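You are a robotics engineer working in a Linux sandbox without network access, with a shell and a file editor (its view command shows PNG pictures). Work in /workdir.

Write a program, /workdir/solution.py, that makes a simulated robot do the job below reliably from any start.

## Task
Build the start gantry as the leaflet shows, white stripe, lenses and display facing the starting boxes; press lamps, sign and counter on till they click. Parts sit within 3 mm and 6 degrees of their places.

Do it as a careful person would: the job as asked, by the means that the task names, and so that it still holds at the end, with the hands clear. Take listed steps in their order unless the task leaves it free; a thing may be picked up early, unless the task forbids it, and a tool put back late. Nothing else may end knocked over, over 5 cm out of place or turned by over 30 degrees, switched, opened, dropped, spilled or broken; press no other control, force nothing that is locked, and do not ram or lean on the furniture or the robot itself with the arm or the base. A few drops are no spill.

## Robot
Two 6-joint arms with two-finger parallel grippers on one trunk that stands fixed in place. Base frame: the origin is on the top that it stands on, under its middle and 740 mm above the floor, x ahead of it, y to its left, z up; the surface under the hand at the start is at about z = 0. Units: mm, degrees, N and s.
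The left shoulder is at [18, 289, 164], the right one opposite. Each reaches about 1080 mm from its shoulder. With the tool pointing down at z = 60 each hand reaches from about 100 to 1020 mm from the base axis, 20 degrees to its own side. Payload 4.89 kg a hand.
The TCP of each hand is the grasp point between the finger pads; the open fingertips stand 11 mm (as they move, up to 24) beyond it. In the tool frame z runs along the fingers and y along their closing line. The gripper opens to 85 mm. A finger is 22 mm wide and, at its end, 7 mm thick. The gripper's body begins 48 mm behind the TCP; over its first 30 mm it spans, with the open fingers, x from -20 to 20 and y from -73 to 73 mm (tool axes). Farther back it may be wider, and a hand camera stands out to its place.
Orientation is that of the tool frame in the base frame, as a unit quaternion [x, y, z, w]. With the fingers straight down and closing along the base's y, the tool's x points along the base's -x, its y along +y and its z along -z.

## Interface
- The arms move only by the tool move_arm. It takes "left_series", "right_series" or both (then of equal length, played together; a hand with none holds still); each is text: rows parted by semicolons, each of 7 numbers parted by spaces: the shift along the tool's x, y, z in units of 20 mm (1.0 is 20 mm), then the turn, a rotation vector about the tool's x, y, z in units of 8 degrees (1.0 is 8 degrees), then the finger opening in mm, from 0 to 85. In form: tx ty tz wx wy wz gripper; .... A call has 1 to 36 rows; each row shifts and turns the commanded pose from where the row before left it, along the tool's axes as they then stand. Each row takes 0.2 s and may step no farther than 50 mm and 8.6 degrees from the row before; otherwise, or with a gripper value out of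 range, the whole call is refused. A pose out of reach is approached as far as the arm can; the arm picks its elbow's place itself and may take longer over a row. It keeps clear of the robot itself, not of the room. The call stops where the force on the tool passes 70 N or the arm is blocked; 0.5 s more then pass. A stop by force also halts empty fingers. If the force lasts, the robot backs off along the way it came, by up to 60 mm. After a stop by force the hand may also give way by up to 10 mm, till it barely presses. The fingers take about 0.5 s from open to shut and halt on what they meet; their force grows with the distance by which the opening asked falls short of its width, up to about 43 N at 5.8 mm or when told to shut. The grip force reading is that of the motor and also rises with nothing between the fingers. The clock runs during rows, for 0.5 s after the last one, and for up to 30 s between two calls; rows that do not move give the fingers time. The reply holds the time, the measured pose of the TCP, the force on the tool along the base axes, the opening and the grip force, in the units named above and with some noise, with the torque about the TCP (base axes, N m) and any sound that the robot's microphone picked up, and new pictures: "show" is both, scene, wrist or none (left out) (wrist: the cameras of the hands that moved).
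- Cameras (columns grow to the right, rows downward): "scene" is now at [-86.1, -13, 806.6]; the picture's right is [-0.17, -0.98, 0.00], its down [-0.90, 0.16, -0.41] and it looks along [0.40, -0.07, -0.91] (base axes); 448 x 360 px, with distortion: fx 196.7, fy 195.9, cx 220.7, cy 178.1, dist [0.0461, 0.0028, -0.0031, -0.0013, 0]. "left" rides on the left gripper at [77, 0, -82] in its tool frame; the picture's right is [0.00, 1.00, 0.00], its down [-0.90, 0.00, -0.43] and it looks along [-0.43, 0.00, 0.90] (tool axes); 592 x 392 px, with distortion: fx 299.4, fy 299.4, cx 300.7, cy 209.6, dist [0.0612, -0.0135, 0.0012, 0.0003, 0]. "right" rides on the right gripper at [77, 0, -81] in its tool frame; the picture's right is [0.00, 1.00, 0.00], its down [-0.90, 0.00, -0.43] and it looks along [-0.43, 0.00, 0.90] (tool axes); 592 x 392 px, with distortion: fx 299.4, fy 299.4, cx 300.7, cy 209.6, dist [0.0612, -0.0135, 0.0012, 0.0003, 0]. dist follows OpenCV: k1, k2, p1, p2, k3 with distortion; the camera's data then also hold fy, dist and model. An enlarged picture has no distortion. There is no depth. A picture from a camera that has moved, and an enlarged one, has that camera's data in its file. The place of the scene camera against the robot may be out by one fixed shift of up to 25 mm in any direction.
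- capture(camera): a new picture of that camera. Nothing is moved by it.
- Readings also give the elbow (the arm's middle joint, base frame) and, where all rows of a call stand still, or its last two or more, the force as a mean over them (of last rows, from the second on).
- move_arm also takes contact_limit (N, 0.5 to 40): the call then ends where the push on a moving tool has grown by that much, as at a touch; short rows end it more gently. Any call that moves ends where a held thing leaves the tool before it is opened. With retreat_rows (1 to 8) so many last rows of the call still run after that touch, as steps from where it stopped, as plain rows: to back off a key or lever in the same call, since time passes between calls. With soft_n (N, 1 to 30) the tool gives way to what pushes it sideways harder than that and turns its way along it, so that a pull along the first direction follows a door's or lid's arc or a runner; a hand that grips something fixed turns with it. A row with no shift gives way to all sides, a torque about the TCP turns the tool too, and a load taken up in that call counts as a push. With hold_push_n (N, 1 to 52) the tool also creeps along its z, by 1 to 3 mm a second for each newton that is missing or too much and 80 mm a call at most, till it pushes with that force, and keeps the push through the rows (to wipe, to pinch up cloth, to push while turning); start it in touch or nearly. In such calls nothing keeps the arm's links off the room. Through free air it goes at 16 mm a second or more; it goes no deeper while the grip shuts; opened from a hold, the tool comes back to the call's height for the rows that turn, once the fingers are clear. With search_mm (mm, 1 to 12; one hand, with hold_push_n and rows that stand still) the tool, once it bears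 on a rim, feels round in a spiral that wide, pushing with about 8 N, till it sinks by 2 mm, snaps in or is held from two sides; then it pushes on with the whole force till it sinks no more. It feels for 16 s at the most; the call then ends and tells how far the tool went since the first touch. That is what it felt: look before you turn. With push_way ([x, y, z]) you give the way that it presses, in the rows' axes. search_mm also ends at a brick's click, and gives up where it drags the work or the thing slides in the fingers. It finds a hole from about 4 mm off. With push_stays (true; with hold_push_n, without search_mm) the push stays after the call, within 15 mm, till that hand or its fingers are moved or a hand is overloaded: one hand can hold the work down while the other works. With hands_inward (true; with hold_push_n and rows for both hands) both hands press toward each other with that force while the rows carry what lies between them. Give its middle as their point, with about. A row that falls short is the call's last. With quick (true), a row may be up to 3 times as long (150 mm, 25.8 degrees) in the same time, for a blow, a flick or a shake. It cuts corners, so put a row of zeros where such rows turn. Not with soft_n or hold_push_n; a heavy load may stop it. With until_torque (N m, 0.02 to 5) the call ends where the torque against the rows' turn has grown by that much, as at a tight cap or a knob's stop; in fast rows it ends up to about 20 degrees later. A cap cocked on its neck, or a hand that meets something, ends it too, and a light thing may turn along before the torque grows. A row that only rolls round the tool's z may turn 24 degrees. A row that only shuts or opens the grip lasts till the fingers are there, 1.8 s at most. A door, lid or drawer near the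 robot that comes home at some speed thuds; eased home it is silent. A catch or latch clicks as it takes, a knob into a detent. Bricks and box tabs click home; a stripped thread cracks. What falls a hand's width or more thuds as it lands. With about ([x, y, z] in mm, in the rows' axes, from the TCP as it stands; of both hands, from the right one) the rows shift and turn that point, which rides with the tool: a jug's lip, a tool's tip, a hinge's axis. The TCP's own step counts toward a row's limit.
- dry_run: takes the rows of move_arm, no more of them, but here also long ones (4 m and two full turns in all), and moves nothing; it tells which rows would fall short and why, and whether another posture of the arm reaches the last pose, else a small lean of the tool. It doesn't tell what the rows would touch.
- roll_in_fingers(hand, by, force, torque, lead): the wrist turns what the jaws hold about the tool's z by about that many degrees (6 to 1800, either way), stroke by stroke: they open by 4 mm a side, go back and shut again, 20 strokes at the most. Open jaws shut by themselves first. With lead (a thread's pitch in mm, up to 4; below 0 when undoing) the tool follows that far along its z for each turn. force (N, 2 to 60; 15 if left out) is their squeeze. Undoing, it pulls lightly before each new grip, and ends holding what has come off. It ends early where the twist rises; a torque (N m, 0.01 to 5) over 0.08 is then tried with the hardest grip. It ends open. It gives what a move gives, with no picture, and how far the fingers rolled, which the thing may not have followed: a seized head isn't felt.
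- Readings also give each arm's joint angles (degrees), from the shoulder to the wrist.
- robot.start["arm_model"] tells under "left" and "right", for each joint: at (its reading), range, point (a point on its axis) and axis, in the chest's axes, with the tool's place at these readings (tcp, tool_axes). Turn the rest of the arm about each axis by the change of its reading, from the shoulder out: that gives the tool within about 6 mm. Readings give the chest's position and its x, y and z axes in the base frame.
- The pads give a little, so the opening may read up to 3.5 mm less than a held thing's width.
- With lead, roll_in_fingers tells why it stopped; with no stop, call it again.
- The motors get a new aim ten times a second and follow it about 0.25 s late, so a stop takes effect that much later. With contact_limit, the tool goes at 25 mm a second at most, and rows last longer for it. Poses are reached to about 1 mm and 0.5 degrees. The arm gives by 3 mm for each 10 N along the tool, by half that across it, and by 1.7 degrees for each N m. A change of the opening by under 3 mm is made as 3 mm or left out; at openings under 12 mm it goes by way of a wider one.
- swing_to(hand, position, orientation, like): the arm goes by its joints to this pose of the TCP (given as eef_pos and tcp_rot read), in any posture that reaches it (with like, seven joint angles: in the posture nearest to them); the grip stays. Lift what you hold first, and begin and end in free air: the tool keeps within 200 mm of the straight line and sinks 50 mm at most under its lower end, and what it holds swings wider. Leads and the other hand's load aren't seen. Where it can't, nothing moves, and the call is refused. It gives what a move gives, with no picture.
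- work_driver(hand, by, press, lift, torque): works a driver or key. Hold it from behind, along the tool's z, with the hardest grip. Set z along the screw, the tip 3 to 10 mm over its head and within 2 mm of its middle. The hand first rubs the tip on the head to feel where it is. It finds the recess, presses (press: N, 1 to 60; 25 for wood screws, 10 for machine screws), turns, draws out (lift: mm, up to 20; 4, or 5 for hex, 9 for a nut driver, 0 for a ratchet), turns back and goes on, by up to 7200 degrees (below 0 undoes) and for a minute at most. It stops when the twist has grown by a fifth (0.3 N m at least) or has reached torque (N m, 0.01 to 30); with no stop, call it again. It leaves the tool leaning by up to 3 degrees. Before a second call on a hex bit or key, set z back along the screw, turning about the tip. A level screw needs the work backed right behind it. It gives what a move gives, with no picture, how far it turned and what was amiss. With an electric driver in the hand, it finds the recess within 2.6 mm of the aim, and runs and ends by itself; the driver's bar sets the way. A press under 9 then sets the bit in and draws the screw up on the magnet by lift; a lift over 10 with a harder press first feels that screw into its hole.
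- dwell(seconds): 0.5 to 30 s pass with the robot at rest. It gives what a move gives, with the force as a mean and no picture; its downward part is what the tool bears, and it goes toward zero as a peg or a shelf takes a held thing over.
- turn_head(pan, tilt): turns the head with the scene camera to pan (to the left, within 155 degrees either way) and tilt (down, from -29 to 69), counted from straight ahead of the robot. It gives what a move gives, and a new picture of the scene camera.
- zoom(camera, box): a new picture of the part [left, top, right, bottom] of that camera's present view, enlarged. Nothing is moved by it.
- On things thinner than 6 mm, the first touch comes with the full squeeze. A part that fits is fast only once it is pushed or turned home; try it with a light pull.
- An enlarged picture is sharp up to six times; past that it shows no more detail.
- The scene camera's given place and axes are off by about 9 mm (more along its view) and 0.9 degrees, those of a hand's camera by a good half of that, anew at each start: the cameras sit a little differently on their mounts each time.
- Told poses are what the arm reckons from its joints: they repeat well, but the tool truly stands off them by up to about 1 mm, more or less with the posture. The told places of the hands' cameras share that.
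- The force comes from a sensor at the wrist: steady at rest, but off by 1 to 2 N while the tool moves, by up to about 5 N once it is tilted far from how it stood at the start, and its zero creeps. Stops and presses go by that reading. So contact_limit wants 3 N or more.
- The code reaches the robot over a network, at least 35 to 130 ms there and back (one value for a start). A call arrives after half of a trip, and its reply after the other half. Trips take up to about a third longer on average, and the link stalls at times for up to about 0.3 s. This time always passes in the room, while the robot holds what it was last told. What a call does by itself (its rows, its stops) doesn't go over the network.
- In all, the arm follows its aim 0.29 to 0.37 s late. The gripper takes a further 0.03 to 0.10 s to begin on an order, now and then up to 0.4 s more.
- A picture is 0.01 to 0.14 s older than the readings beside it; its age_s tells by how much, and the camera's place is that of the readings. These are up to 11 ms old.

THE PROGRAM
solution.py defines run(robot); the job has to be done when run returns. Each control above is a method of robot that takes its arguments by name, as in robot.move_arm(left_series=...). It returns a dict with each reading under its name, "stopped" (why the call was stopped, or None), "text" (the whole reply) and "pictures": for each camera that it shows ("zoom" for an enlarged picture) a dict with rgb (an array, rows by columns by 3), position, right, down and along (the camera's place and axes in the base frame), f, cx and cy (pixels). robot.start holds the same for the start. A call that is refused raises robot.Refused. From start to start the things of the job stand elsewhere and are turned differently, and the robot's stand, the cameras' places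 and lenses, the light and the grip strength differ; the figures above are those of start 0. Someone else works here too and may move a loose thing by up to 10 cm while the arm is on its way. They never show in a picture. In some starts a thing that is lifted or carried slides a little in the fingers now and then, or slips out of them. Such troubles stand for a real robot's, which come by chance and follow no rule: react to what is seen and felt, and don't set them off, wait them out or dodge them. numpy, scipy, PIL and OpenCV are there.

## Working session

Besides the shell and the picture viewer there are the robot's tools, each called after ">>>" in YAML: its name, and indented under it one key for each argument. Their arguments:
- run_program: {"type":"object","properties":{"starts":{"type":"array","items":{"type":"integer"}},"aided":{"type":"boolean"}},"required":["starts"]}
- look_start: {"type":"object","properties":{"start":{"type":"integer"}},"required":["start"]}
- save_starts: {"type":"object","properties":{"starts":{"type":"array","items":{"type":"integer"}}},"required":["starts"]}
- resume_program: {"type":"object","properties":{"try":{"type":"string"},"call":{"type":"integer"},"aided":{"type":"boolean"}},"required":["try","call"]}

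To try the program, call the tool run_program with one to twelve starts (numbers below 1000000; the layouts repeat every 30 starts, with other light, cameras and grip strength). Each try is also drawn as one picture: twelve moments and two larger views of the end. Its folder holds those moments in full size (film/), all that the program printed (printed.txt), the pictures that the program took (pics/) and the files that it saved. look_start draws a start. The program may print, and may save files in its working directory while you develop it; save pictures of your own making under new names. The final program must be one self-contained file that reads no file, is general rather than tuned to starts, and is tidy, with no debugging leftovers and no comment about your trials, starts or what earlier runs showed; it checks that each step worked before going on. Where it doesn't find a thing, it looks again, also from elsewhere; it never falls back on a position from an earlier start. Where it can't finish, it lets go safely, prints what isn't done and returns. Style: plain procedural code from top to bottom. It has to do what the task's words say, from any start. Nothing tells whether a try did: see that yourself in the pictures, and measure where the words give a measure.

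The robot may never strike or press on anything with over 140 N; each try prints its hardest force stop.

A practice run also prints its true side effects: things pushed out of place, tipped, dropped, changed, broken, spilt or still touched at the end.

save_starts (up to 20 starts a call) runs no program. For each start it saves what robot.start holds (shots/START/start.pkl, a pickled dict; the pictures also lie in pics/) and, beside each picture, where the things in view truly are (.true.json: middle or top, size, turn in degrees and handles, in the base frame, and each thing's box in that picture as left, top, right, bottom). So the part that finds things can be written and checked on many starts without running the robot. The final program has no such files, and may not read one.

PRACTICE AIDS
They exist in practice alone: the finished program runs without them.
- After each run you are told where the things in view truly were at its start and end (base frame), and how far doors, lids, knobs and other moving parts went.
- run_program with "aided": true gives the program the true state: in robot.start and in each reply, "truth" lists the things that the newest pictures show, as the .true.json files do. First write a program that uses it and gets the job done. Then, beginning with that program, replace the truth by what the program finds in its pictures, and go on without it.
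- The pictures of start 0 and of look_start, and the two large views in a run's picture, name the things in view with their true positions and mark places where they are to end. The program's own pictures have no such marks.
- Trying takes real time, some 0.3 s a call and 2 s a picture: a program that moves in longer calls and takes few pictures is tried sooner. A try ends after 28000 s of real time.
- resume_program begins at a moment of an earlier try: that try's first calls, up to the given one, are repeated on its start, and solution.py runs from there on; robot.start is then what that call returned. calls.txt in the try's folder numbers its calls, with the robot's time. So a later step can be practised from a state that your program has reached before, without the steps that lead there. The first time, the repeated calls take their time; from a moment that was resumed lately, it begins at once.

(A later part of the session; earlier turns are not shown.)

```bash
cd /workdir; ls; ls src dev runs; wc -l src/*
```

```text
__pycache__
dev
pics
runs
shots
solution.py
src
start0
dev:
build.sh
cal0.py
lib.py
meas.py
mont.py
t_all.py
t_meas.py
t_survey.py
x0.py

runs:
002_start1
003_start1
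004_start0
005_start0
006_start0
007_start0
008_start0
009_start0
009_start1
009_start2
009_start4
010_start0
010_start2
011_start1
011_start10
011_start12
011_start14
011_start16
011_start18
011_start19
011_start3
011_start4
011_start5
011_start6
011_start9
012_start19

src:
10_geom.py
11_dbg.py
20_kit.py
30_edges.py
40_arm.py
50_move.py
60_see.py
65_find.py
70_plan.py
80_work.py
  132 src/10_geom.py
    5 src/11_dbg.py
  107 src/20_kit.py
  108 src/30_edges.py
   95 src/40_arm.py
  195 src/50_move.py
  186 src/60_see.py
  341 src/65_find.py
  151 src/70_plan.py
  225 src/80_work.py
 1545 total
```

```bash
cd /workdir; cat src/10_geom.py src/11_dbg.py src/20_kit.py src/30_edges.py
```

```text
import functools
import itertools

import cv2
import numpy as np
from scipy.optimize import least_squares
from scipy.spatial.transform import Rotation


# ---------------------------------------------------------------- frames

def turn(axis, degrees):
    """Rotation matrix about "x", "y" or "z"."""
    c, s = np.cos(np.radians(degrees)), np.sin(np.radians(degrees))
    return np.array({"x": [[1, 0, 0], [0, c, -s], [0, s, c]], "y": [[c, 0, s], [0, 1, 0], [-s, 0, c]],
                     "z": [[c, -s, 0], [s, c, 0], [0, 0, 1]]}[axis], float)


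def frame(place=(0, 0, 0), axes=np.eye(3)):
    T = np.eye(4)
    T[:3, :3], T[:3, 3] = axes, place
    return T


def nudge(six):
    """Frame from a shift (mm) and a rotation vector (degrees)."""
    return frame(six[:3], cv2.Rodrigues(np.radians(np.array(six[3:], float)))[0])


def inverse(T):
    return frame(-T[:3, :3].T @ T[:3, 3], T[:3, :3].T)


def carry(T, points):
    return np.asarray(points, float) @ T[:3, :3].T + T[:3, 3]


def shifted(T, shift):
    return frame(T[:3, 3] + shift, T[:3, :3])


def rotation_vector(R):
    return np.degrees(Rotation.from_matrix(R).as_rotvec())


def unit(v):
    return v / (np.linalg.norm(v, axis=-1, keepdims=True) + 1e-12)


def wrap(degrees):
    return (degrees + 180) % 360 - 180


# ---------------------------------------------------------------- shapes

def oblong(width, depth, x=0.0, y=0.0):
    return np.array([[-1, -1], [1, -1], [1, 1], [-1, 1]]) * [width / 2, depth / 2] + [x, y]


def disc(width, x=0.0, y=0.0):
    a = np.linspace(0, 2 * np.pi, 20, endpoint=False)
    return np.c_[np.cos(a), np.sin(a)] * width / 2 * 1.006 + [x, y]


def solid(outline, low, high, colour, top=None, rounding=0.0, place=np.eye(4), rims=(True, True)):
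    """Convex piece between an outline at height low and the same, or top, at height high.

    An edge lists its ends, the normals of its two faces, its rounding, whether it shows only as an outline,
    and how much it counts in telling one pose from another.
    """
    n = len(outline)
    corners = carry(place, np.vstack([np.c_[outline, np.full(n, low)],
                                      np.c_[outline if top is None else top, np.full(n, high)]]))
    faces = [[i, (i + 1) % n, (i + 1) % n + n, i + n] for i in range(n)]
    faces += [list(range(n - 1, -1, -1)), list(range(n, 2 * n))]
    normals = unit(np.array([np.cross(corners[f[1]] - corners[f[0]], corners[f[2]] - corners[f[1]]) for f in faces]))
    edges = []
    for i in range(n):
        j = (i + 1) % n
        edges.append([*corners[i], *corners[i + n], *normals[i], *normals[i - 1], rounding, n > 8 or rounding > 1.7, 1])
        if rims[0]:
            edges.append([*corners[i], *corners[j], *normals[i], *normals[n], rounding, False, 1])
        if rims[1]:
            edges.append([*corners[i + n], *corners[j + n], *normals[i], *normals[n + 1], rounding, False, 1])
    offsets = np.array([normal @ corners[f[0]] for normal, f in zip(normals, faces)])
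    return {"corners": corners, "faces": faces, "normals": normals, "offsets": offsets, "edges": edges,
            "colour": colour}


def patch(outline, height, colour, place=np.eye(4)):
    """Flat mark on a face: a print, or the mouth of a socket."""
    corners = carry(place, np.c_[outline, np.full(len(outline), height)])
    normal = place[:3, 2]
    edges = [[*a, *b, *normal, *normal, 0, False, 3] for a, b in zip(corners, np.roll(corners, -1, 0))]
    return {"corners": corners, "normal": normal, "edges": edges, "colour": colour}


def skin_points(solids, spacing):
    """Points along the edges and over the side faces of solids."""
    points = []
    for s in solids:
        for face in s["faces"]:
            if len(face) == 4:
                a, b, c, d = s["corners"][face]
                u, v = (np.linspace(0, 1, int(np.linalg.norm(e) / spacing) + 2) for e in (b - a, d - a))
                u, v = u[:, None, None], v[None, :, None]
                points.append(((1 - v) * (a + u * (b - a)) + v * (d + u * (c - d))).reshape(-1, 3))
    return np.unique(np.vstack(points).round(2), axis=0)


def shape(solids, patches=()):
    corners = np.vstack([s["corners"] for s in solids])
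    return {"solids": solids, "patches": list(patches), "corners": corners,
            "low": corners.min(0), "high": corners.max(0),
            "edges": np.array([e for s in solids + list(patches) for e in s["edges"]], float)}


def peg(outline, low, high, chamfer):
    """Upright peg with a chamfered head."""
    middle = outline.mean(0)
    if len(outline) > 4:
        head = middle + (outline - middle) * (1 - chamfer / np.linalg.norm(outline[0] - middle))
    else:
        head = outline - chamfer * np.sign(outline - middle)
    return [solid(outline, low, high - chamfer, "pale"),
            solid(outline, high - chamfer, high, "pale", top=head, rims=(False, True))]


TOP = frame()
FRONT = frame(axes=turn("x", 90))
BACK = frame(axes=turn("z", 180) @ turn("x", 90))
UNDER = frame(axes=turn("x", 180))


def DBG(*a):
    with open("log.txt", "a") as f:
        print(*a, file=f)


# ---------------------------------------------------------------- the kit
# A part's frame: x to the right, z up, origin in the middle of its underside; its front faces -y.

MAT, PLATE_TOP = 2.0, 14.0


def plate_shape():
    solids = [solid(oblong(300, 120), -12, 0, "dark", rounding=2)]
    patches = [patch(oblong(7.16, 7.12, (i - 11.5) * 7.16, 27.8 + (j - 1) * 7.12), 0, "pale")
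               for i in range(24) for j in range(3) if (i + j) % 2 == 0]
    for s in (-1, 1):
        solids += peg(oblong(14, 14, s * 128, 28), 0, 22, 2.5) + peg(disc(9, s * 128, -36), 0, 20, 2)
        solids += peg(disc(6, s * 98, 32), 0, 8, 1.5) + peg(disc(6, s * 98, -32), 0, 8, 1.5)
        patches += [patch(oblong(2, 29, s * x, -20.6), 0, "pale") for x in (17.7, 65.1)]
        patches += [patch(oblong(47.4, 2, s * 41.4, -6), 0, "pale")]
    return shape(solids, patches)


def barrier_shape():
    solids = []
    for k, (a, b) in enumerate(itertools.pairwise([-50, -24, -8, 8, 24, 50])):
        foot, ridge = oblong(20, b - a, 0, (a + b) / 2), oblong(12, b - a, 0, (a + b) / 2)
        colour = "pale" if k % 2 else "red"
        solids += [solid(foot, 0, 9, colour), solid(foot, 9, 14.5, colour, top=ridge, rims=(False, False)),
                   solid(ridge, 14.5, 30, colour, rims=(False, True))]
    return shape(solids)


def tyre_shape():
    solids = [solid(disc(26), 0, 10.3, "dark", rounding=1.5), solid(disc(26), 19.7, 30, "dark", rounding=1.5),
              solid(disc(25.5), 10.3, 19.7, "pale", rims=(False, False))]
    return shape(solids, [patch(disc(9.6), 30, "dark"), patch(disc(9.6), 0, "dark", UNDER)])


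def tower_shape():
    solids = [solid(oblong(24, 24), 0, 26, "pale", rounding=0.8), solid(oblong(24, 24), 115, 120, "pale", rounding=0.8),
              solid(oblong(23, 23), 26, 115, "pale", rounding=1.8, rims=(False, False))]
    return shape(solids + peg(oblong(12, 12), 120, 136, 2.5))


def beam_shape():
    solids = [solid(oblong(280, 24), 0, 20, "blue")] + peg(oblong(30, 8, 85), 20, 27, 1.5)
    for x in (-102, -68, -34, 0, 34):
        solids += peg(oblong(8, 8, x), 20, 27, 1.5)
    patches = [patch(oblong(12.5, 12.5, x), h, "any", side) for x in (-128, 128) for h, side in ((20, TOP), (0, UNDER))]
    return shape(solids, patches + [patch(oblong(220, 12, 0, 10), 12, "pale", FRONT)])


def lamp_shape(colour):
    solids = [solid(oblong(24, 18), 0, 27, colour, rounding=1),
              solid(disc(21, 0, 15), 9, 13, "any", place=FRONT, rims=(False, True))]
    return shape(solids, [patch(oblong(9, 9), 0, "any", UNDER), patch(disc(16, 0, 15), 13, "any", FRONT)])


def sign_shape():
    solids = [solid(oblong(54, 16), 0, 13, "pale", rounding=1),
              solid(oblong(54, 4), 13, 45, "pale", rounding=0.5, rims=(False, True))]
    patches = [patch(oblong(7.43, 7.24, (i - 3) * 7.43, 29.4 + (j - 1.5) * 7.24), 2, "dark", side)
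               for i in range(7) for j in range(4) if (i + j) % 2 == 0 for side in (FRONT, BACK)]
    return shape(solids, patches + [patch(oblong(9, 9, x), 0, "any", UNDER) for x in (-17, 17)])


def counter_shape():
    patches = [patch(oblong(30.5, 9), 0, "any", UNDER), patch(oblong(48, 22, 0, 18), 9, "any", FRONT)]
    return shape([solid(oblong(54, 18), 0, 32, "purple", rounding=1)], patches)


def kind(name, model, colours, turns, rests, usual, bulk, grips, last_grips, peg_height):
    """All that is known of a sort of part.

    colours: those that tell it from the table. turns: how often it looks the same in a turn about z.
    rests: turns from upright into the other ways it can lie; with upright, so many are usual.
    bulk: boxes (width, depth, y, low, high) round it.
    grips: (closing axis, width, middle); the first last_grips of them serve to put it in its place.
    """
    bulk = [solid(oblong(w, d, 0, y), low, high, "any") for w, d, y, low, high in bulk]
    return {**model, "name": name, "colours": colours, "turns": turns, "usual": usual, "peg": peg_height,
            "rests": [np.eye(3)] + [turn(*r) for r in rests], "bulk": bulk, "skin": skin_points(bulk, 9),
            "grips": grips, "last_grips": last_grips, "middle": (model["low"] + model["high"]) / 2,
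            "radius": np.linalg.norm(model["high"] - model["low"]) / 2}


BOX_RESTS = [("x", 90), ("x", -90), ("y", 90), ("y", -90), ("x", 180)]
PLATE = plate_shape()
BARRIER = kind("barrier", barrier_shape(), ["red"], 2, [("y", 101)], 1, [(20, 100, 0, 0, 14.5), (12, 100, 0, 14.5, 30)],
               [("x", 12, (0, y, 23.5)) for y in (0, -16, 16, -34, 34)] + [("z", 30, (0, y, 15)) for y in (0, -30, 30)], 5, 8)
TYRE = kind("tyre stack", tyre_shape(), ["dark"], 12, [("x", 90)], 1, [(26, 26, 0, 0, 30)], [("y", 26, (0, 0, 19))], 1, 20)
TOWER = kind("tower", tower_shape(), ["pale"], 4, [("x", 90)], 1, [(24, 24, 0, 0, 120), (12, 12, 0, 120, 136)],
             [("y", 24, (0, 0, z)) for z in (108, 70, 20)], 1, 22)
BEAM = kind("beam", beam_shape(), ["blue"], 1, [("x", 90), ("x", -90), ("x", 180)], 1,
            [(280, 24, 0, 0, 20), (210, 8, 0, 20, 27)],
            [("y", 24, (x, 0, 12)) for x in (0, -20, 20, -45, 45, -75, 75)] + [("z", 20, (x, 0, 10)) for x in (17, -51)], 5, 16)
LAMPS = [kind(colour + " lamp", lamp_shape(colour), [colour], 1, BOX_RESTS, 2, [(24, 22, -2, 0, 27)],
              [("y", 22, (0, -2, 16)), ("x", 24, (0, 0, 14)), ("z", 27, (0, 0, 13.5))], 1, 7)
         for colour in ("red", "yellow", "green")]
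SIGN = kind("sign", sign_shape(), ["pale", "dark"], 2, [("x", 100.6), ("y", 90)], 2, [(54, 16, 0, 0, 13), (54, 4, 0, 13, 45)],
            [("y", 16, (0, 0, 12)), ("x", 54, (0, 0, 11))], 1, 7)
COUNTER = kind("lap counter", counter_shape(), ["purple"], 1, BOX_RESTS, 2, [(54, 18, 0, 0, 32)],
               [("y", 18, (0, 0, 19)), ("x", 54, (0, 0, 16)), ("z", 32, (0, 0, 16))], 1, 7)

# The leaflet's steps: what goes where in the plate's frame, and then what is pressed on where along the beam.
BEAM_SEAT = (0, 28, 120)
STEPS = [(BARRIER, (-98, 0, 0)), (BARRIER, (98, 0, 0)), (TYRE, (-128, -36, 0)), (TYRE, (128, -36, 0)),
         (TOWER, (-128, 28, 0)), (TOWER, (128, 28, 0)), (BEAM, BEAM_SEAT)]
PRESSED = [(LAMPS[0], -34), (LAMPS[1], 0), (LAMPS[2], 34), (SIGN, -85), (COUNTER, 85)]


# ---------------------------------------------------------------- pictures and edge fitting

def project(view, points):
    """Pixels and depths of base-frame points."""
    q = (points - view["pose"][:3, 3]) @ view["pose"][:3, :3]
    depth = np.maximum(q[..., 2], 1e-3)
    return q[..., :2] / depth[..., None] * view["f"] + view["centre"], q[..., 2]


def sample(image, pixels, border=cv2.BORDER_REPLICATE):
    pixels = np.clip(pixels, -1e4, 1e4).astype(np.float32)
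    return cv2.remap(image, pixels[..., 0], pixels[..., 1], cv2.INTER_LINEAR, borderMode=border)


def fill(image, pixels, value):
    outline = cv2.convexHull(np.round(np.clip(pixels, -9000, 9000) * 16).astype(np.int32))
    cv2.fillConvexPoly(image, outline, value, shift=4)


def inside(view, pixels, margin=0):
    rows, columns = view["rgb"].shape[:2]
    return ((pixels >= margin) & (pixels <= np.array([columns, rows]) - 1 - margin)).all(-1)


def hidden(points, eye, solids, skin):
    """Which points have one of the convex solids between them and the eye."""
    out = np.zeros(len(points), bool)
    for s in solids:
        a = points @ s["normals"].T - s["offsets"] + skin
        b = s["normals"] @ eye - s["offsets"] + skin
        t = a / np.where(np.abs(a - b) < 1e-9, 1e-9, a - b)
        enter = np.where((a > 0) & (b <= 0), t, 0).max(1)
        leave = np.where((a <= 0) & (b > 0), t, 1).min(1)
        out |= (enter < leave) & ~((a > 0) & (b > 0)).any(1)
    return out


def edge_places(edges, share, eye):
    """Points along edges as the eye sees them, with the edges' rounding."""
    points = edges[:, 0:3] + share[:, None] * (edges[:, 3:6] - edges[:, 0:3])
    n1, n2, radius = edges[:, 6:9], edges[:, 9:12], edges[:, 12:13]
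    ray = unit(eye - points)
    c1, c2 = (n1 * ray).sum(1), (n2 * ray).sum(1)
    outline = c1 * c2 < 0
    across = unit(n1 * np.abs(c2)[:, None] + n2 * np.abs(c1)[:, None])
    axis = (n1 + n2) / (1 + (n1 * n2).sum(1, keepdims=True))
    points = points + radius * (np.where(outline[:, None], across, unit(n1 + n2)) - axis)
    crease = (np.minimum(c1, c2) > 0.12) & (edges[:, 13] == 0)
    return points, outline | crease


def match_edges(view, model, T, reach, others=()):
    """Find the picture's edges within reach (mm) of the visible edges of a model that stands at T.

    others lists (model, frame) of what may stand in front. Gives None where too little is in view.
    """
    eye = carry(inverse(T), view["pose"][:3, 3])
    edges = model["edges"]
    scale = view["f"] / np.linalg.norm(eye - (model["low"] + model["high"]) / 2)
    ends = project(view, carry(T, edges[:, :6].reshape(-1, 2, 3)))[0]
    count = np.clip(np.round(np.linalg.norm(ends[:, 0] - ends[:, 1], axis=1) / 5), 1, 150).astype(int)
    which = np.repeat(np.arange(len(edges)), count)
    share = (np.arange(len(which)) - np.repeat(np.cumsum(count) - count, count) + 0.5) / count[which]
    points, shown = edge_places(edges[which], share, eye)
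    pixels, depth = project(view, carry(T, points))
    keep = np.flatnonzero(shown & (depth > 20) & inside(view, pixels, 4))
    keep = keep[~view["blind"][pixels[keep, 1].astype(int), pixels[keep, 0].astype(int)]]
    keep = keep[~hidden(points[keep], eye, model["solids"], 0.6)]
    for other, place in list(others) + view["hand"]:
        to_other = inverse(place) @ T
        keep = keep[~hidden(carry(to_other, points[keep]), carry(to_other, eye), other["solids"], -0.7)]
    if len(keep) < 12:
        return None
    which, points, pixels = which[keep], points[keep], pixels[keep]
    ahead = points + 0.2 * unit(edges[which, 3:6] - edges[which, 0:3])
    along = unit(project(view, carry(T, ahead))[0] - pixels)
    normal = along[:, ::-1] * [1, -1]
    span = max(2.5, reach * scale)
    steps = np.arange(-np.ceil(span) - 1, np.ceil(span) + 1.1, 1.0)
    line = pixels[:, None] + steps[None, :, None] * normal[:, None]
    gx, gy = sample(view["gx"], line), sample(view["gy"], line)
    cross = np.linalg.norm(gx * normal[:, None, :1] + gy * normal[:, None, 1:], axis=2)
    slant = np.linalg.norm(gx * along[:, None, :1] + gy * along[:, None, 1:], axis=2)
    middle = cross[:, 1:-1]
    peak = (middle >= cross[:, :-2]) & (middle > cross[:, 2:]) & (middle > 1.5 * slant[:, 1:-1])
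    worth = peak * (middle > view["grain"]) * np.sqrt(middle) * np.exp(-(steps[1:-1] / span) ** 2)
    best = worth.argmax(1)
    rows = np.arange(len(best))
    a, b, c = cross[rows, best], cross[rows, best + 1], cross[rows, best + 2]
    offset = steps[best + 1] + np.clip(0.5 * (a - c) / np.minimum(a - 2 * b + c, -1e-6), -0.5, 0.5)
    weight = (worth[rows, best] > 0) * np.sqrt(np.clip(b / (6 * view["grain"]), 0, 1))
    return {"view": view, "points": points, "counts": edges[which, 14], "normal": normal, "weight": weight,
            "found": pixels + offset[:, None] * normal, "scale": scale}


def edge_misses(match, T, view=None):
    """Distances (mm) of the model's edges at T from the edges that were found."""
    pixels = project(view or match["view"], carry(T, match["points"]))[0]
    return ((pixels - match["found"]) * match["normal"]).sum(1) / match["scale"]


def add_gradients(view):
    smooth = cv2.GaussianBlur(np.sqrt(view["rgb"].astype(np.float32) + 10) * 22, (0, 0), 1.0)
    view["gx"] = cv2.Sobel(smooth, cv2.CV_32F, 1, 0, scale=1 / 8)
    view["gy"] = cv2.Sobel(smooth, cv2.CV_32F, 0, 1, scale=1 / 8)
    view["grain"] = max(1.2, 3.0 * float(np.percentile(np.linalg.norm(view["gx"][::3, ::3], axis=2), 40)))
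```

```bash
cd /workdir; cat src/40_arm.py src/50_move.py
```

```text
# ---------------------------------------------------------------- the robot's own shape

DOWN = np.diag([-1.0, 1.0, -1.0])
SIDE = {"right": 1, "left": -1}
OTHER = {"right": "left", "left": "right"}
LENS = frame([77, 0, -82], np.array([[0, 1, 0], [-0.902, 0, -0.431], [-0.431, 0, 0.902]]).T)
MAST = [solid(disc(102)[::2], 0, 45, "pale"), solid(oblong(180, 54, -21), 45, 103, "dark"),
        solid(oblong(36, 36), 103, 850, "dark", top=oblong(60, 60, -140))]
MAST_SHAPE = shape(MAST[:2])


def fingertip(opening):
    """How far the fingertips stand beyond the TCP at this opening."""
    return np.sqrt(57.2 ** 2 - (opening / 2 - 5.3) ** 2) - 32.7


@functools.cache
def fingers(opening):
    """Shape of the two fingers with their links, in the tool frame."""
    tip, half, solids = fingertip(opening), opening / 2, []
    wide = max(half + 31, 67)
    for s in (-1, 1):
        solids += [solid(oblong(22, 7, 0, s * (half + 3.5)), tip - 38, tip, "dark"),
                   solid(oblong(17, 6, 0, s * (half + 10)), tip - 38, tip - 6, "dark"),
                   solid(oblong(38, wide - 8, 0, s * (wide + 8) / 2), tip - 96, tip - 38, "dark",
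                         top=oblong(32, 30, 0, s * (half + 15)))]
    return shape(solids)


@functools.cache
def hand_skin(opening):
    """Points spread over the whole hand and its camera, in the tool frame."""
    body = [solid(oblong(40, 84), -105, -48, "dark"), solid(disc(78)[::2], -200, -104, "dark"),
            solid(oblong(26, 36, -41), -122, -83, "dark"), solid(oblong(66, 28, 68), -122, -86, "dark")]
    return skin_points(body + fingers(opening)["solids"], 16)


def arm_pose(hand, tools):
    """Joint angles, leeway (degrees) and links (capsules) of an arm with its elbow up, for tool frames."""
    s, z, up = SIDE[hand], tools[:, :3, 2], np.array([0, 0, 1.0])
    foot = np.array([60, -420 * s, 0.0]) + 0 * z
    wrist = tools[:, :3, 3] - 242 * z
    out = wrist - foot
    radius = np.sqrt(np.maximum(out[:, 0] ** 2 + out[:, 1] ** 2 - 134 ** 2, 1))
    heading = np.arctan2(out[:, 1], out[:, 0]) - np.arctan2(s * 134, radius)
    ahead = np.c_[np.cos(heading), np.sin(heading), 0 * heading]
    left = np.c_[-np.sin(heading), np.cos(heading), 0 * heading]
    link = unit(np.cross(z, left))
    x, h = radius - 100 * (link * ahead).sum(1), wrist[:, 2] - 100 * link[:, 2] - 164
    bend = np.arccos(np.clip((x * x + h * h - 425 ** 2 - 392 ** 2) / (2 * 425 * 392), -1, 1))
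    lean = np.arctan2(x, h) - np.arctan2(392 * np.sin(bend), 425 + 392 * np.cos(bend))
    roll = np.arctan2((tools[:, :3, 1] * link).sum(1), (tools[:, :3, 1] * np.cross(link, z)).sum(1))
    joints = np.degrees(np.c_[heading, lean, bend, lean + bend + np.arctan2(link[:, 2], (link * ahead).sum(1)),
                              np.arccos(np.clip((z * left).sum(1), -1, 1)), roll])
    leeway = np.minimum(joints - [-150, -75, 14, -55, 18, -171], [150, 105, 160, 260, 162, 171] - joints).min(1)
    leeway = np.minimum(leeway, (radius - 90) / 3)
    side, shoulder = s * left, foot + 164 * up
    elbow = shoulder + 425 * (np.sin(lean)[:, None] * ahead + np.cos(lean)[:, None] * up)
    second = wrist - 100 * link
    first = second - 127 * side
    links = [(foot + 10 * up, foot + 40 * up, 76), (foot + 64 * up, foot + 180 * up, 60),
             (shoulder + 38 * side, shoulder + 150 * side, 60), (shoulder + 138 * side, elbow + 138 * side, 52),
             (elbow + 27 * side, elbow + 147 * side, 57), (elbow + 7 * side, first, 40),
             (first - 20 * side, second - 7 * side, 42), (second - 10 * link, wrist + 10 * link, 42),
             (wrist - 20 * z, wrist + 70 * z, 42)]
    return joints, leeway, links


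def tool_at(hand, joints):
    """Tool frame for the joint angles that arm_pose gives."""
    heading, lean, bend, pitch, swing, roll = joints
    s, plane = SIDE[hand], turn("z", heading)
    link = plane @ turn("y", lean + bend - pitch)
    wrist = plane @ (turn("y", lean) @ [0, 0, 425] + turn("y", lean + bend) @ [0, 0, 392] + [0, s * 134, 164])
    axes = link @ turn("x", 90 - swing) @ DOWN @ turn("z", roll)
    return frame(wrist + [60, -420 * s, 0] + 100 * link[:, 0] + 242 * axes[:, 2], axes)


def capsule_gap(points, a, b, radius):
    """Distances of points (poses, points, 3) from a capsule, which may differ from pose to pose."""
    a, b = np.reshape(a, (-1, 1, 3)), np.reshape(b, (-1, 1, 3))
    share = np.clip(((points - a) * (b - a)).sum(2) / ((b - a) ** 2).sum(2), 0, 1)
    return np.linalg.norm(points - a - share[..., None] * (b - a), axis=2) - radius


def link_balls(links):
    """Centres and radii of balls that fill these links."""
    centres, radii = [], []
    for a, b, radius in links:
        count = int(np.linalg.norm(a[0] - b[0]) / 35) + 2
        centres.append(a[:, None] + np.linspace(0, 1, count)[:, None] * (b - a)[:, None])
        radii += [radius] * count
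    return np.concatenate(centres, 1), np.array(radii)


# ---------------------------------------------------------------- free space and moves

CELL, UNSEEN = 6.0, 150.0
GRID = np.arange(-200, 1000, CELL), np.arange(-1100, 1100, CELL)


def placed(solids, T):
    """Solids moved to T, as far as a check for room needs them."""
    out = []
    for s in solids:
        normals = s["normals"] @ T[:3, :3].T
        out.append({"corners": carry(T, s["corners"]), "normals": normals, "offsets": s["offsets"] + normals @ T[:3, 3]})
    return out


def standing(job, without=None):
    """The parts whose place on the table or in the gantry is known."""
    return [part for part in job["parts"] if part["pose"] is not None and not part["hand"] and part is not without]


def obstacles(job, without=None):
    """Convex solids round the mast and all that is known of the kit."""
    solids = MAST + ([] if job["plate"] is None else placed(PLATE["solids"], job["plate"]))
    return solids + [s for part in standing(job, without) for s in placed(part["kind"]["bulk"], part["pose"])]


def cells(points):
    """Indices into the grid over the table."""
    return tuple(np.clip(np.round((points[..., k] - steps[0]) / CELL).astype(int), 0, len(steps) - 1)
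                 for k, steps in enumerate(GRID))


def gaps(points, s):
    return (points @ s["normals"].T - s["offsets"]).max(-1)


def room_left(job, hand, tools, opening, solids, load=None):
    """Least room (mm) that the arm has to spare over these tool frames; below 0 it would come too near."""
    tools = np.array(tools).reshape(-1, 4, 4)
    _, leeway, links = arm_pose(hand, tools)
    if leeway.min() < 0:
        return leeway.min()
    skin = hand_skin(round(opening))
    pad = np.clip(2 - 0.07 * (skin[:, 2] + 10), 2, 8)
    if load is not None:
        skin, pad = np.vstack([skin, load]), np.r_[pad, np.zeros(len(load))]
    points = skin @ tools[:, :3, :3].transpose(0, 2, 1) + tools[:, None, :3, 3]
    centres, radii = link_balls(links[5:])
    room = min((points[..., 2] - job["near"][cells(points)] - pad).min() - 0.8,
               (centres[..., 2] - radii - job["round"][cells(centres)]).min())
    if room >= 0:
        room = min([room] + [capsule_gap(points, *link).min() - 20 for link in links[:4] + links[5:6]])
    if room < 0:
        return room
    centres, radii = link_balls(links[2:])
    points, pad = np.concatenate([points, centres], 1), np.r_[pad, radii + 8]
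    other = OTHER[hand]
    for a, b, radius in arm_pose(other, job["aim"][other][None])[2] + [hand_capsule(job["aim"][other])]:
        if capsule_gap(np.concatenate([centres, tools[:, None, :3, 3]], 1), a, b, radius).min() < 200:
            room = min(room, (capsule_gap(points, a, b, radius) - pad).min() - 28)
    points, pad = points.reshape(-1, 3), np.tile(pad, len(tools))
    low, high = (points - pad[:, None]).min(0) - 30, (points + pad[:, None]).max(0) + 30
    for s in solids:
        least, most = s["corners"].min(0), s["corners"].max(0)
        if room >= 0 and (least < high).all() and (most > low).all():
            near = np.flatnonzero(points[:, 2] - pad < most[2] + 30)
            room = min(room, (gaps(points[near], s) - pad[near]).min(initial=30))
    return min(room, 30)


def hand_capsule(tool):
    return carry(tool, [15, 0, -120]), carry(tool, [0, 0, -45]), 85


def line(start, end, step):
    """Frames from start (left out) to end, at most step mm and 7 degrees apart."""
    spin = rotation_vector(start[:3, :3].T @ end[:3, :3])
    count = int(max(np.linalg.norm(end[:3, 3] - start[:3, 3]) / step, np.linalg.norm(spin) / 7)) + 1
    return [frame(start[:3, 3] + k / count * (end[:3, 3] - start[:3, 3]),
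                  start[:3, :3] @ nudge([0, 0, 0, *spin * k / count])[:3, :3]) for k in range(1, count + 1)]


def sweep(hand, start, end):
    """Frames from start to end with all joints turning evenly, which keeps the wrist within its range."""
    a, b = arm_pose(hand, np.array([start, end]))[0]
    count = int(np.abs(b - a).max() / 7) + 1
    while True:
        frames = [start] + [tool_at(hand, a + (b - a) * k / count) for k in range(1, count)] + [end]
        if count > 150 or all(len(line(p, q, 42)) == 1 for p, q in itertools.pairwise(frames)):
            return frames[1:]
        count += 1 + count // 8


def route(job, hand, start, end, opening, solids, load=None):
    """Frames of a clear way up from start, across, and down to end; None if there is none."""
    def raised(T, height):
        return shifted(T, [0, 0, max(0, height - T[2, 3])])

    def outward(T, height):
        out = unit(T[:2, 3] - [60, -420 * SIDE[hand]])
        return raised(shifted(T, [*out * 120, 0]), height)

    lowest = min(start[2, 3], end[2, 3])
    for rise, fall in ((raised, raised), (raised, outward), (outward, raised), (outward, outward)):
        for height in [lowest] + [h for h in (100, 140, 190, 240, 300, 370) if h > lowest]:
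            a, b = rise(start, height), fall(end, height)
            across = sweep(hand, a, b)
            spare = min(8, room_left(job, hand, [a, b], opening, solids, load) - 1)
            if spare < 0 or room_left(job, hand, across, opening, solids, load) < spare:
                continue
            up, down = line(start, a, 30), line(b, end, 30)
            if room_left(job, hand, up[1:] + [a, b] + down, opening, solids, load) >= 0:
                return up + [a] + across + [b] + down
    return None


def tool_frame(reading, hand):
    return frame(reading[hand + "_eef_pos"], Rotation.from_quat(reading[hand + "_tcp_rot"]).as_matrix())


def rows_text(start, frames, opening):
    rows = []
    for a, b in itertools.pairwise([start] + list(frames)):
        step = inverse(a) @ b
        rows.append(" ".join(f"{v:.4f}" for v in [*step[:3, 3] / 20, *rotation_vector(step[:3, :3]) / 8, opening]))
    return "; ".join(rows)


def follow(job, hand, frames, opening=None, **options):
    """Play frames as rows. True if the tool arrived at the last one."""
    if opening is not None:
        job["opening"][hand] = opening
    for first in range(0, len(frames), 36):
        piece = frames[first:first + 36]
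        rows = rows_text(job["aim"][hand], piece, job["opening"][hand])
        job["reading"] = job["robot"].move_arm(**{hand + "_series": rows}, **options)
        job["heard"] += job["reading"]["text"]
        tool = tool_frame(job["reading"], hand)
        miss = inverse(piece[-1]) @ tool
        off, askew = np.linalg.norm(miss[:3, 3]), rotation_vector(miss[:3, :3])
        if job["reading"]["stopped"] or off > 1.5 or np.linalg.norm(askew) > 1:
            job["aim"][hand] = tool
            if job["reading"]["stopped"] or off > 5 or np.linalg.norm(askew) > 3:
                return False
        else:
            job["aim"][hand] = piece[-1] @ nudge(0.3 * np.r_[miss[:3, 3], askew])
    return True


def glide(job, hand, end, step=20, opening=None, **options):
    """Straight move."""
    return follow(job, hand, line(job["aim"][hand], end, step), opening, **options)


def set_fingers(job, hand, opening):
    follow(job, hand, [job["aim"][hand]], opening)
    return job["reading"][hand + "_grip_width"]


def held_by(job, hand):
    return next((part for part in job["parts"] if part["hand"] == hand), None)


def travel(job, hand, end, opening=None):
    """Go to a tool frame by a clear way, with what the hand holds. True if it got there."""
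    part = held_by(job, hand)
    load = None if part is None else carry(part["in_hand"], part["kind"]["skin"])
    width = part["grip"]["width"] if part else job["opening"][hand] if opening is None else opening
    frames = route(job, hand, job["aim"][hand], end, width, obstacles(job), load)
    return frames is not None and follow(job, hand, frames + [end], None if part else width)


def downward(place, yaw=0.0, tilt=0.0):
    """Tool frame with the fingers down, its camera looking toward yaw, leaning that way by tilt."""
    return frame(place, turn("z", yaw) @ turn("y", -tilt) @ DOWN)


def facing(target, distance, yaw, slope):
    """Tool frame whose camera looks at target toward yaw, slope degrees off the vertical."""
    tool = downward([0, 0, 0], yaw, slope - 25.5)
    return shifted(tool, np.array(target) - carry(tool @ LENS, [0, 0, distance]))


def rest_frames(hand):
    s = SIDE[hand]
    return [downward(place, -s * yaw) for place, yaw in (([330, -s * 720, 360], 50), ([420, -s * 520, 380], 20))]


def park(job, hand):
    """Move an arm aside, out of the other one's way."""
    frames = rest_frames(hand)
    return (any(np.linalg.norm(job["aim"][hand][:3, 3] - T[:3, 3]) < 10 for T in frames)
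            or any(travel(job, hand, T) for T in frames))
```

```bash
cd /workdir; cat src/60_see.py
```

```text
# ---------------------------------------------------------------- taking pictures, calibration

def look(job, hand, points=None, margin=0.0):
    """Picture of a hand's camera: the whole view, or enlarged round these points. None if they are out of view."""
    tool = tool_frame(job["reading"], hand)
    if points is None:
        shot = job["robot"].capture(camera=hand)["pictures"][hand]
        matrix = np.array([[shot["f"], 0, shot["cx"] - 0.5], [0, shot.get("fy", shot["f"]), shot["cy"] - 0.5], [0, 0, 1]])
        even = np.array([[shot["f"], 0, shot["cx"] - 0.5], [0, shot["f"], shot["cy"] - 0.5], [0, 0, 1]])
        maps = cv2.initUndistortRectifyMap(matrix, np.array(shot.get("dist", np.zeros(5))), None, even,
                                           shot["rgb"].shape[1::-1], cv2.CV_32FC1)
        rgb = cv2.remap(shot["rgb"], *maps, cv2.INTER_LINEAR, borderMode=cv2.BORDER_REPLICATE)
    else:
        whole = job["robot"].start["pictures"][hand]
        size = np.array(whole["rgb"].shape[1::-1])
        wide = {"pose": tool @ job["mount"][hand] @ job["error"][hand], "f": whole["f"],
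                "centre": np.array([whole["cx"], whole["cy"]])}
        pixels, depth = project(wide, np.array(points, float))
        pixels = np.clip(pixels, 0, size)
        if depth.min() < 10 or np.ptp(pixels, axis=0).min() < 2:
            return None
        share = np.clip(((np.ptp(pixels, axis=0) + 2 * margin * whole["f"] / depth.mean()) / size).max(), 1 / 6, 0.98)
        corner = np.clip((pixels.min(0) + pixels.max(0) - share * size) / 2, 0, size * (1 - share))
        box = [int(v) for v in (*corner, *(corner + share * size))]
        shot = job["robot"].zoom(camera=hand, box=box)["pictures"]["zoom"]
        rgb = shot["rgb"]
    axes = Rotation.from_matrix(np.array([shot["right"], shot["down"], shot["along"]]).T).as_matrix()
    told = frame(shot["position"], axes)
    view = {"rgb": rgb, "f": shot["f"], "centre": np.array([shot["cx"], shot["cy"]]) - 0.5, "told": told,
            "pose": told @ job["error"][hand], "tool": told @ inverse(job["mount"][hand]), "camera": hand,
            "read": tool, "gains": job["gains"][hand]}
    view["hand"] = [(fingers(round(job["reading"][hand + "_grip_width"])), view["tool"])]
    view["blind"] = behind_arms(job, view)
    add_gradients(view)
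    return view


def behind_arms(job, view):
    """Mask of the pixels in which an arm stands in the way."""
    mask = np.zeros(view["rgb"].shape[:2], np.uint8)
    for hand in SIDE:
        tool = job["aim"][hand]
        links = arm_pose(hand, tool[None])[2][2:7]
        if hand != view["camera"]:
            a, b, radius = hand_capsule(tool)
            links += [(a[None], b[None], radius)]
        centres, radii = link_balls(links)
        for centre, radius in zip(centres[0], radii):
            toward = unit(centre - view["pose"][:3, 3])
            across = unit(np.cross(toward, [0.1, 0.2, 1]))
            pixels, depth = project(view, centre + disc(2.1 * radius) @ [across, np.cross(toward, across)])
            if depth.min() > 20:
                fill(mask, pixels, 1)
    return mask > 0


def on_plane(view, image, T, xs, ys):
    """An image of a view laid onto the xy plane of T; rows go with xs, columns with ys."""
    to_camera = inverse(view["pose"]) @ T
    lens = np.array([[view["f"], 0, view["centre"][0]], [0, view["f"], view["centre"][1]], [0, 0, 1]])
    grid = np.array([[0, xs[1] - xs[0], xs[0]], [ys[1] - ys[0], 0, ys[0]], [0, 0, 1]])
    return cv2.warpPerspective(image, lens @ to_camera[:3, [0, 1, 3]] @ grid, (len(ys), len(xs)),
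                               flags=cv2.INTER_LINEAR | cv2.WARP_INVERSE_MAP)


def fit(views, model, T, spread, reaches, others=(), pivot=None):
    """Refine the frame of a model by its edges in views.

    spread is how far the frame may be off, in mm and degrees along the axes of pivot (by default the base's,
    about the model's middle). Gives the frame, the share of edges found, and the last matches.
    """
    if pivot is None:
        pivot = frame(carry(T, (model["low"] + model["high"]) / 2))
    rest, spread, x, matches = inverse(pivot) @ T, np.array(spread, float), np.zeros(6), []

    def misses(x):
        moved = pivot @ nudge(x) @ rest
        return np.concatenate([edge_misses(m, moved) for m in matches])

    for reach in reaches:
        moved = pivot @ nudge(x) @ rest
        matches = [m for m in (match_edges(v, model, moved, reach, others) for v in views) if m]
        if not matches:
            return T, 0.0, []
        weight = np.concatenate([m["weight"] * min(1, m["scale"] / 4) for m in matches])
        miss = misses(x)
        slope = np.array([misses(x + 0.01 * e) - miss for e in np.eye(6)]).T / 0.01
        step = np.zeros(6)
        for _ in range(6):
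            w = weight ** 2 / (1 + ((miss + slope @ step) / (0.35 * reach)) ** 2) ** 2
            step = -np.linalg.solve((slope.T * w) @ slope + np.diag(spread ** -2), (slope.T * w) @ miss + x / spread ** 2)
        x = x + step
    moved = pivot @ nudge(x) @ rest
    for m in matches:
        m["hit"] = (m["weight"] > 0) & (np.abs(edge_misses(m, moved)) < max(0.5, 1.2 / m["scale"]))
    return moved, float(np.concatenate([m["hit"] for m in matches]).mean()), matches


@functools.cache
def plate_print():
    """The middle of the plate from above, 1.5 mm to a pixel, with its mean taken off."""
    image = np.full((4 * 127, 4 * 61), 60, np.uint8)
    for outline, shade in [(oblong(172, 21.4, 0, 27.8), 25)] + [(p["corners"][:, :2], 220) for p in PLATE["patches"]]:
        cv2.fillConvexPoly(image, np.round((outline / 1.5 + [63, 30]) * 4 + 1.5).astype(np.int32)[:, ::-1], shade)
    image = cv2.GaussianBlur(cv2.resize(image, (61, 127), interpolation=cv2.INTER_AREA).astype(np.float32), (0, 0), 1.0)
    return (image - image.mean()) / np.linalg.norm(image - image.mean())


def spot_plate(view, near=None):
    """How well the print of the start plate matches in a view, and the plate's rough frame."""
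    grey = cv2.GaussianBlur(cv2.cvtColor(view["rgb"], cv2.COLOR_RGB2GRAY).astype(np.float32), (0, 0), 0.7)
    eye, pattern, best = view["pose"][:3, 3], plate_print(), (-1, None)
    if near is None:
        steps, tries = np.arange(-450, 450, 1.5), [frame([*eye[:2], PLATE_TOP], turn("z", a)) for a in range(0, 360, 3)]
    else:
        steps, tries = np.arange(-150, 150, 1.5), [near @ frame([0, 0, z], turn("z", a))
                                                   for a in (-2, 0, 2) for z in (-12, -6, 0, 6, 12)]
    for T in tries:
        flat = on_plane(view, grey, T, steps, steps)
        mean, square = (cv2.blur(a, (61, 127))[63:-63, 30:-30] for a in (flat, flat * flat))
        likeness = cv2.matchTemplate(flat, pattern, cv2.TM_CCORR) / np.sqrt(pattern.size * (square - mean ** 2 + 100))
        i, j = np.unravel_index(likeness.argmax(), likeness.shape)
        if likeness[i, j] > best[0]:
            best = (likeness[i, j], T @ frame([steps[i + 63], steps[j + 30], 0]))
    return best


def find_plate(job):
    """Look for the start plate from high up, from several places if need be."""
    park(job, "left")
    for x, y, yaw in ((330, -230, 0), (380, 50, 20), (400, -480, -10), (300, -230, 60)):
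        if not travel(job, "right", facing([x, y, 0], 480, yaw, 0)):
            continue
        likeness, rough = spot_plate(look(job, "right"))
        view = look(job, "right", carry(rough, PLATE["corners"]), 15) if likeness > 0.3 else None
        if view:
            T, found, _ = fit([view], PLATE, spot_plate(view, rough)[1], [9, 9, 9, 1, 1, 3], (3, 2, 1.2, 1))
            if found > 0.5:
                job["plate"] = frame([*T[:2, 3], PLATE_TOP], turn("z", np.degrees(np.arctan2(T[1, 0], T[0, 0]))))
                return
    raise RuntimeError("the start plate was not found")


def calibrate(job, hand):
    """Find how a hand's camera sits on its mount, and its colour cast, from several views of the plate."""
    s, matches, first = SIDE[hand], [], not job["calibrated"]
    wanted = [(470, 20, 5), (290, 110, 10), (300, 60, 35), (280, 0, -15), (290, -70, 10), (330, -30, -25), (380, 130, -20)]
    for distance, yaw, slope in wanted:
        if len(matches) == (6 if first else 3):
            break
        if not any(travel(job, hand, facing(job["plate"][:3, 3], distance + more, s * yaw, slope)) for more in (0, 50, 100)):
            continue
        view = look(job, hand, carry(job["plate"], np.c_[oblong(270, 100), np.zeros(4)]), 10)
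        _, found, match = fit([view], PLATE, spot_plate(view, job["plate"])[1], [9, 9, 9, 1, 1, 3], (3, 2, 1.2, 0.8),
                              [(part["kind"], part["pose"]) for part in standing(job)])
        if found > 0.5:
            matches += match
    if len(matches) < (4 if first else 2):
        raise RuntimeError(f"the {hand} camera could not be calibrated")

    def misses(x):
        plate = frame(job["plate"][:3, 3] + x[6:9], turn("z", x[9]) @ job["plate"][:3, :3])
        out = [edge_misses(m, plate, {**m["view"], "pose": m["view"]["told"] @ nudge(x[:6])})
               * m["hit"] * np.sqrt(30 / m["hit"].sum()) for m in matches]
        return np.concatenate(out + [x / ([8] * 3 + [1] * 3 + ([30, 30, 0.3, 10] if first else [0.01] * 4))])

    x = least_squares(misses, np.zeros(10)).x
    job["error"][hand] = nudge(x[:6])
    job["plate"] = frame(job["plate"][:3, 3] + x[6:9], turn("z", x[9]) @ job["plate"][:3, :3])
    mounts = [inverse(job["mount"][hand]) @ inverse(m["view"]["read"]) @ m["view"]["told"] for m in matches]
    job["mount"][hand] = job["mount"][hand] @ nudge(np.median([[*T[:3, 3], *rotation_vector(T[:3, :3])] for T in mounts], 0))
    squares = carry(job["plate"], [p["corners"].mean(0) for p in PLATE["patches"][:36]])
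    whites = [sample(m["view"]["rgb"], project({**m["view"], "pose": m["view"]["told"] @ nudge(x[:6])}, squares)[0][None])[0]
              for m in matches]
    white = np.median(np.vstack(whites), 0)
    job["gains"][hand] = white.mean() / white
    job["calibrated"].append(hand)


def use_hand(job, hand):
    """Make way for a hand, and calibrate its camera before its first use."""
    park(job, OTHER[hand])
    if hand not in job["calibrated"]:
        calibrate(job, hand)
```

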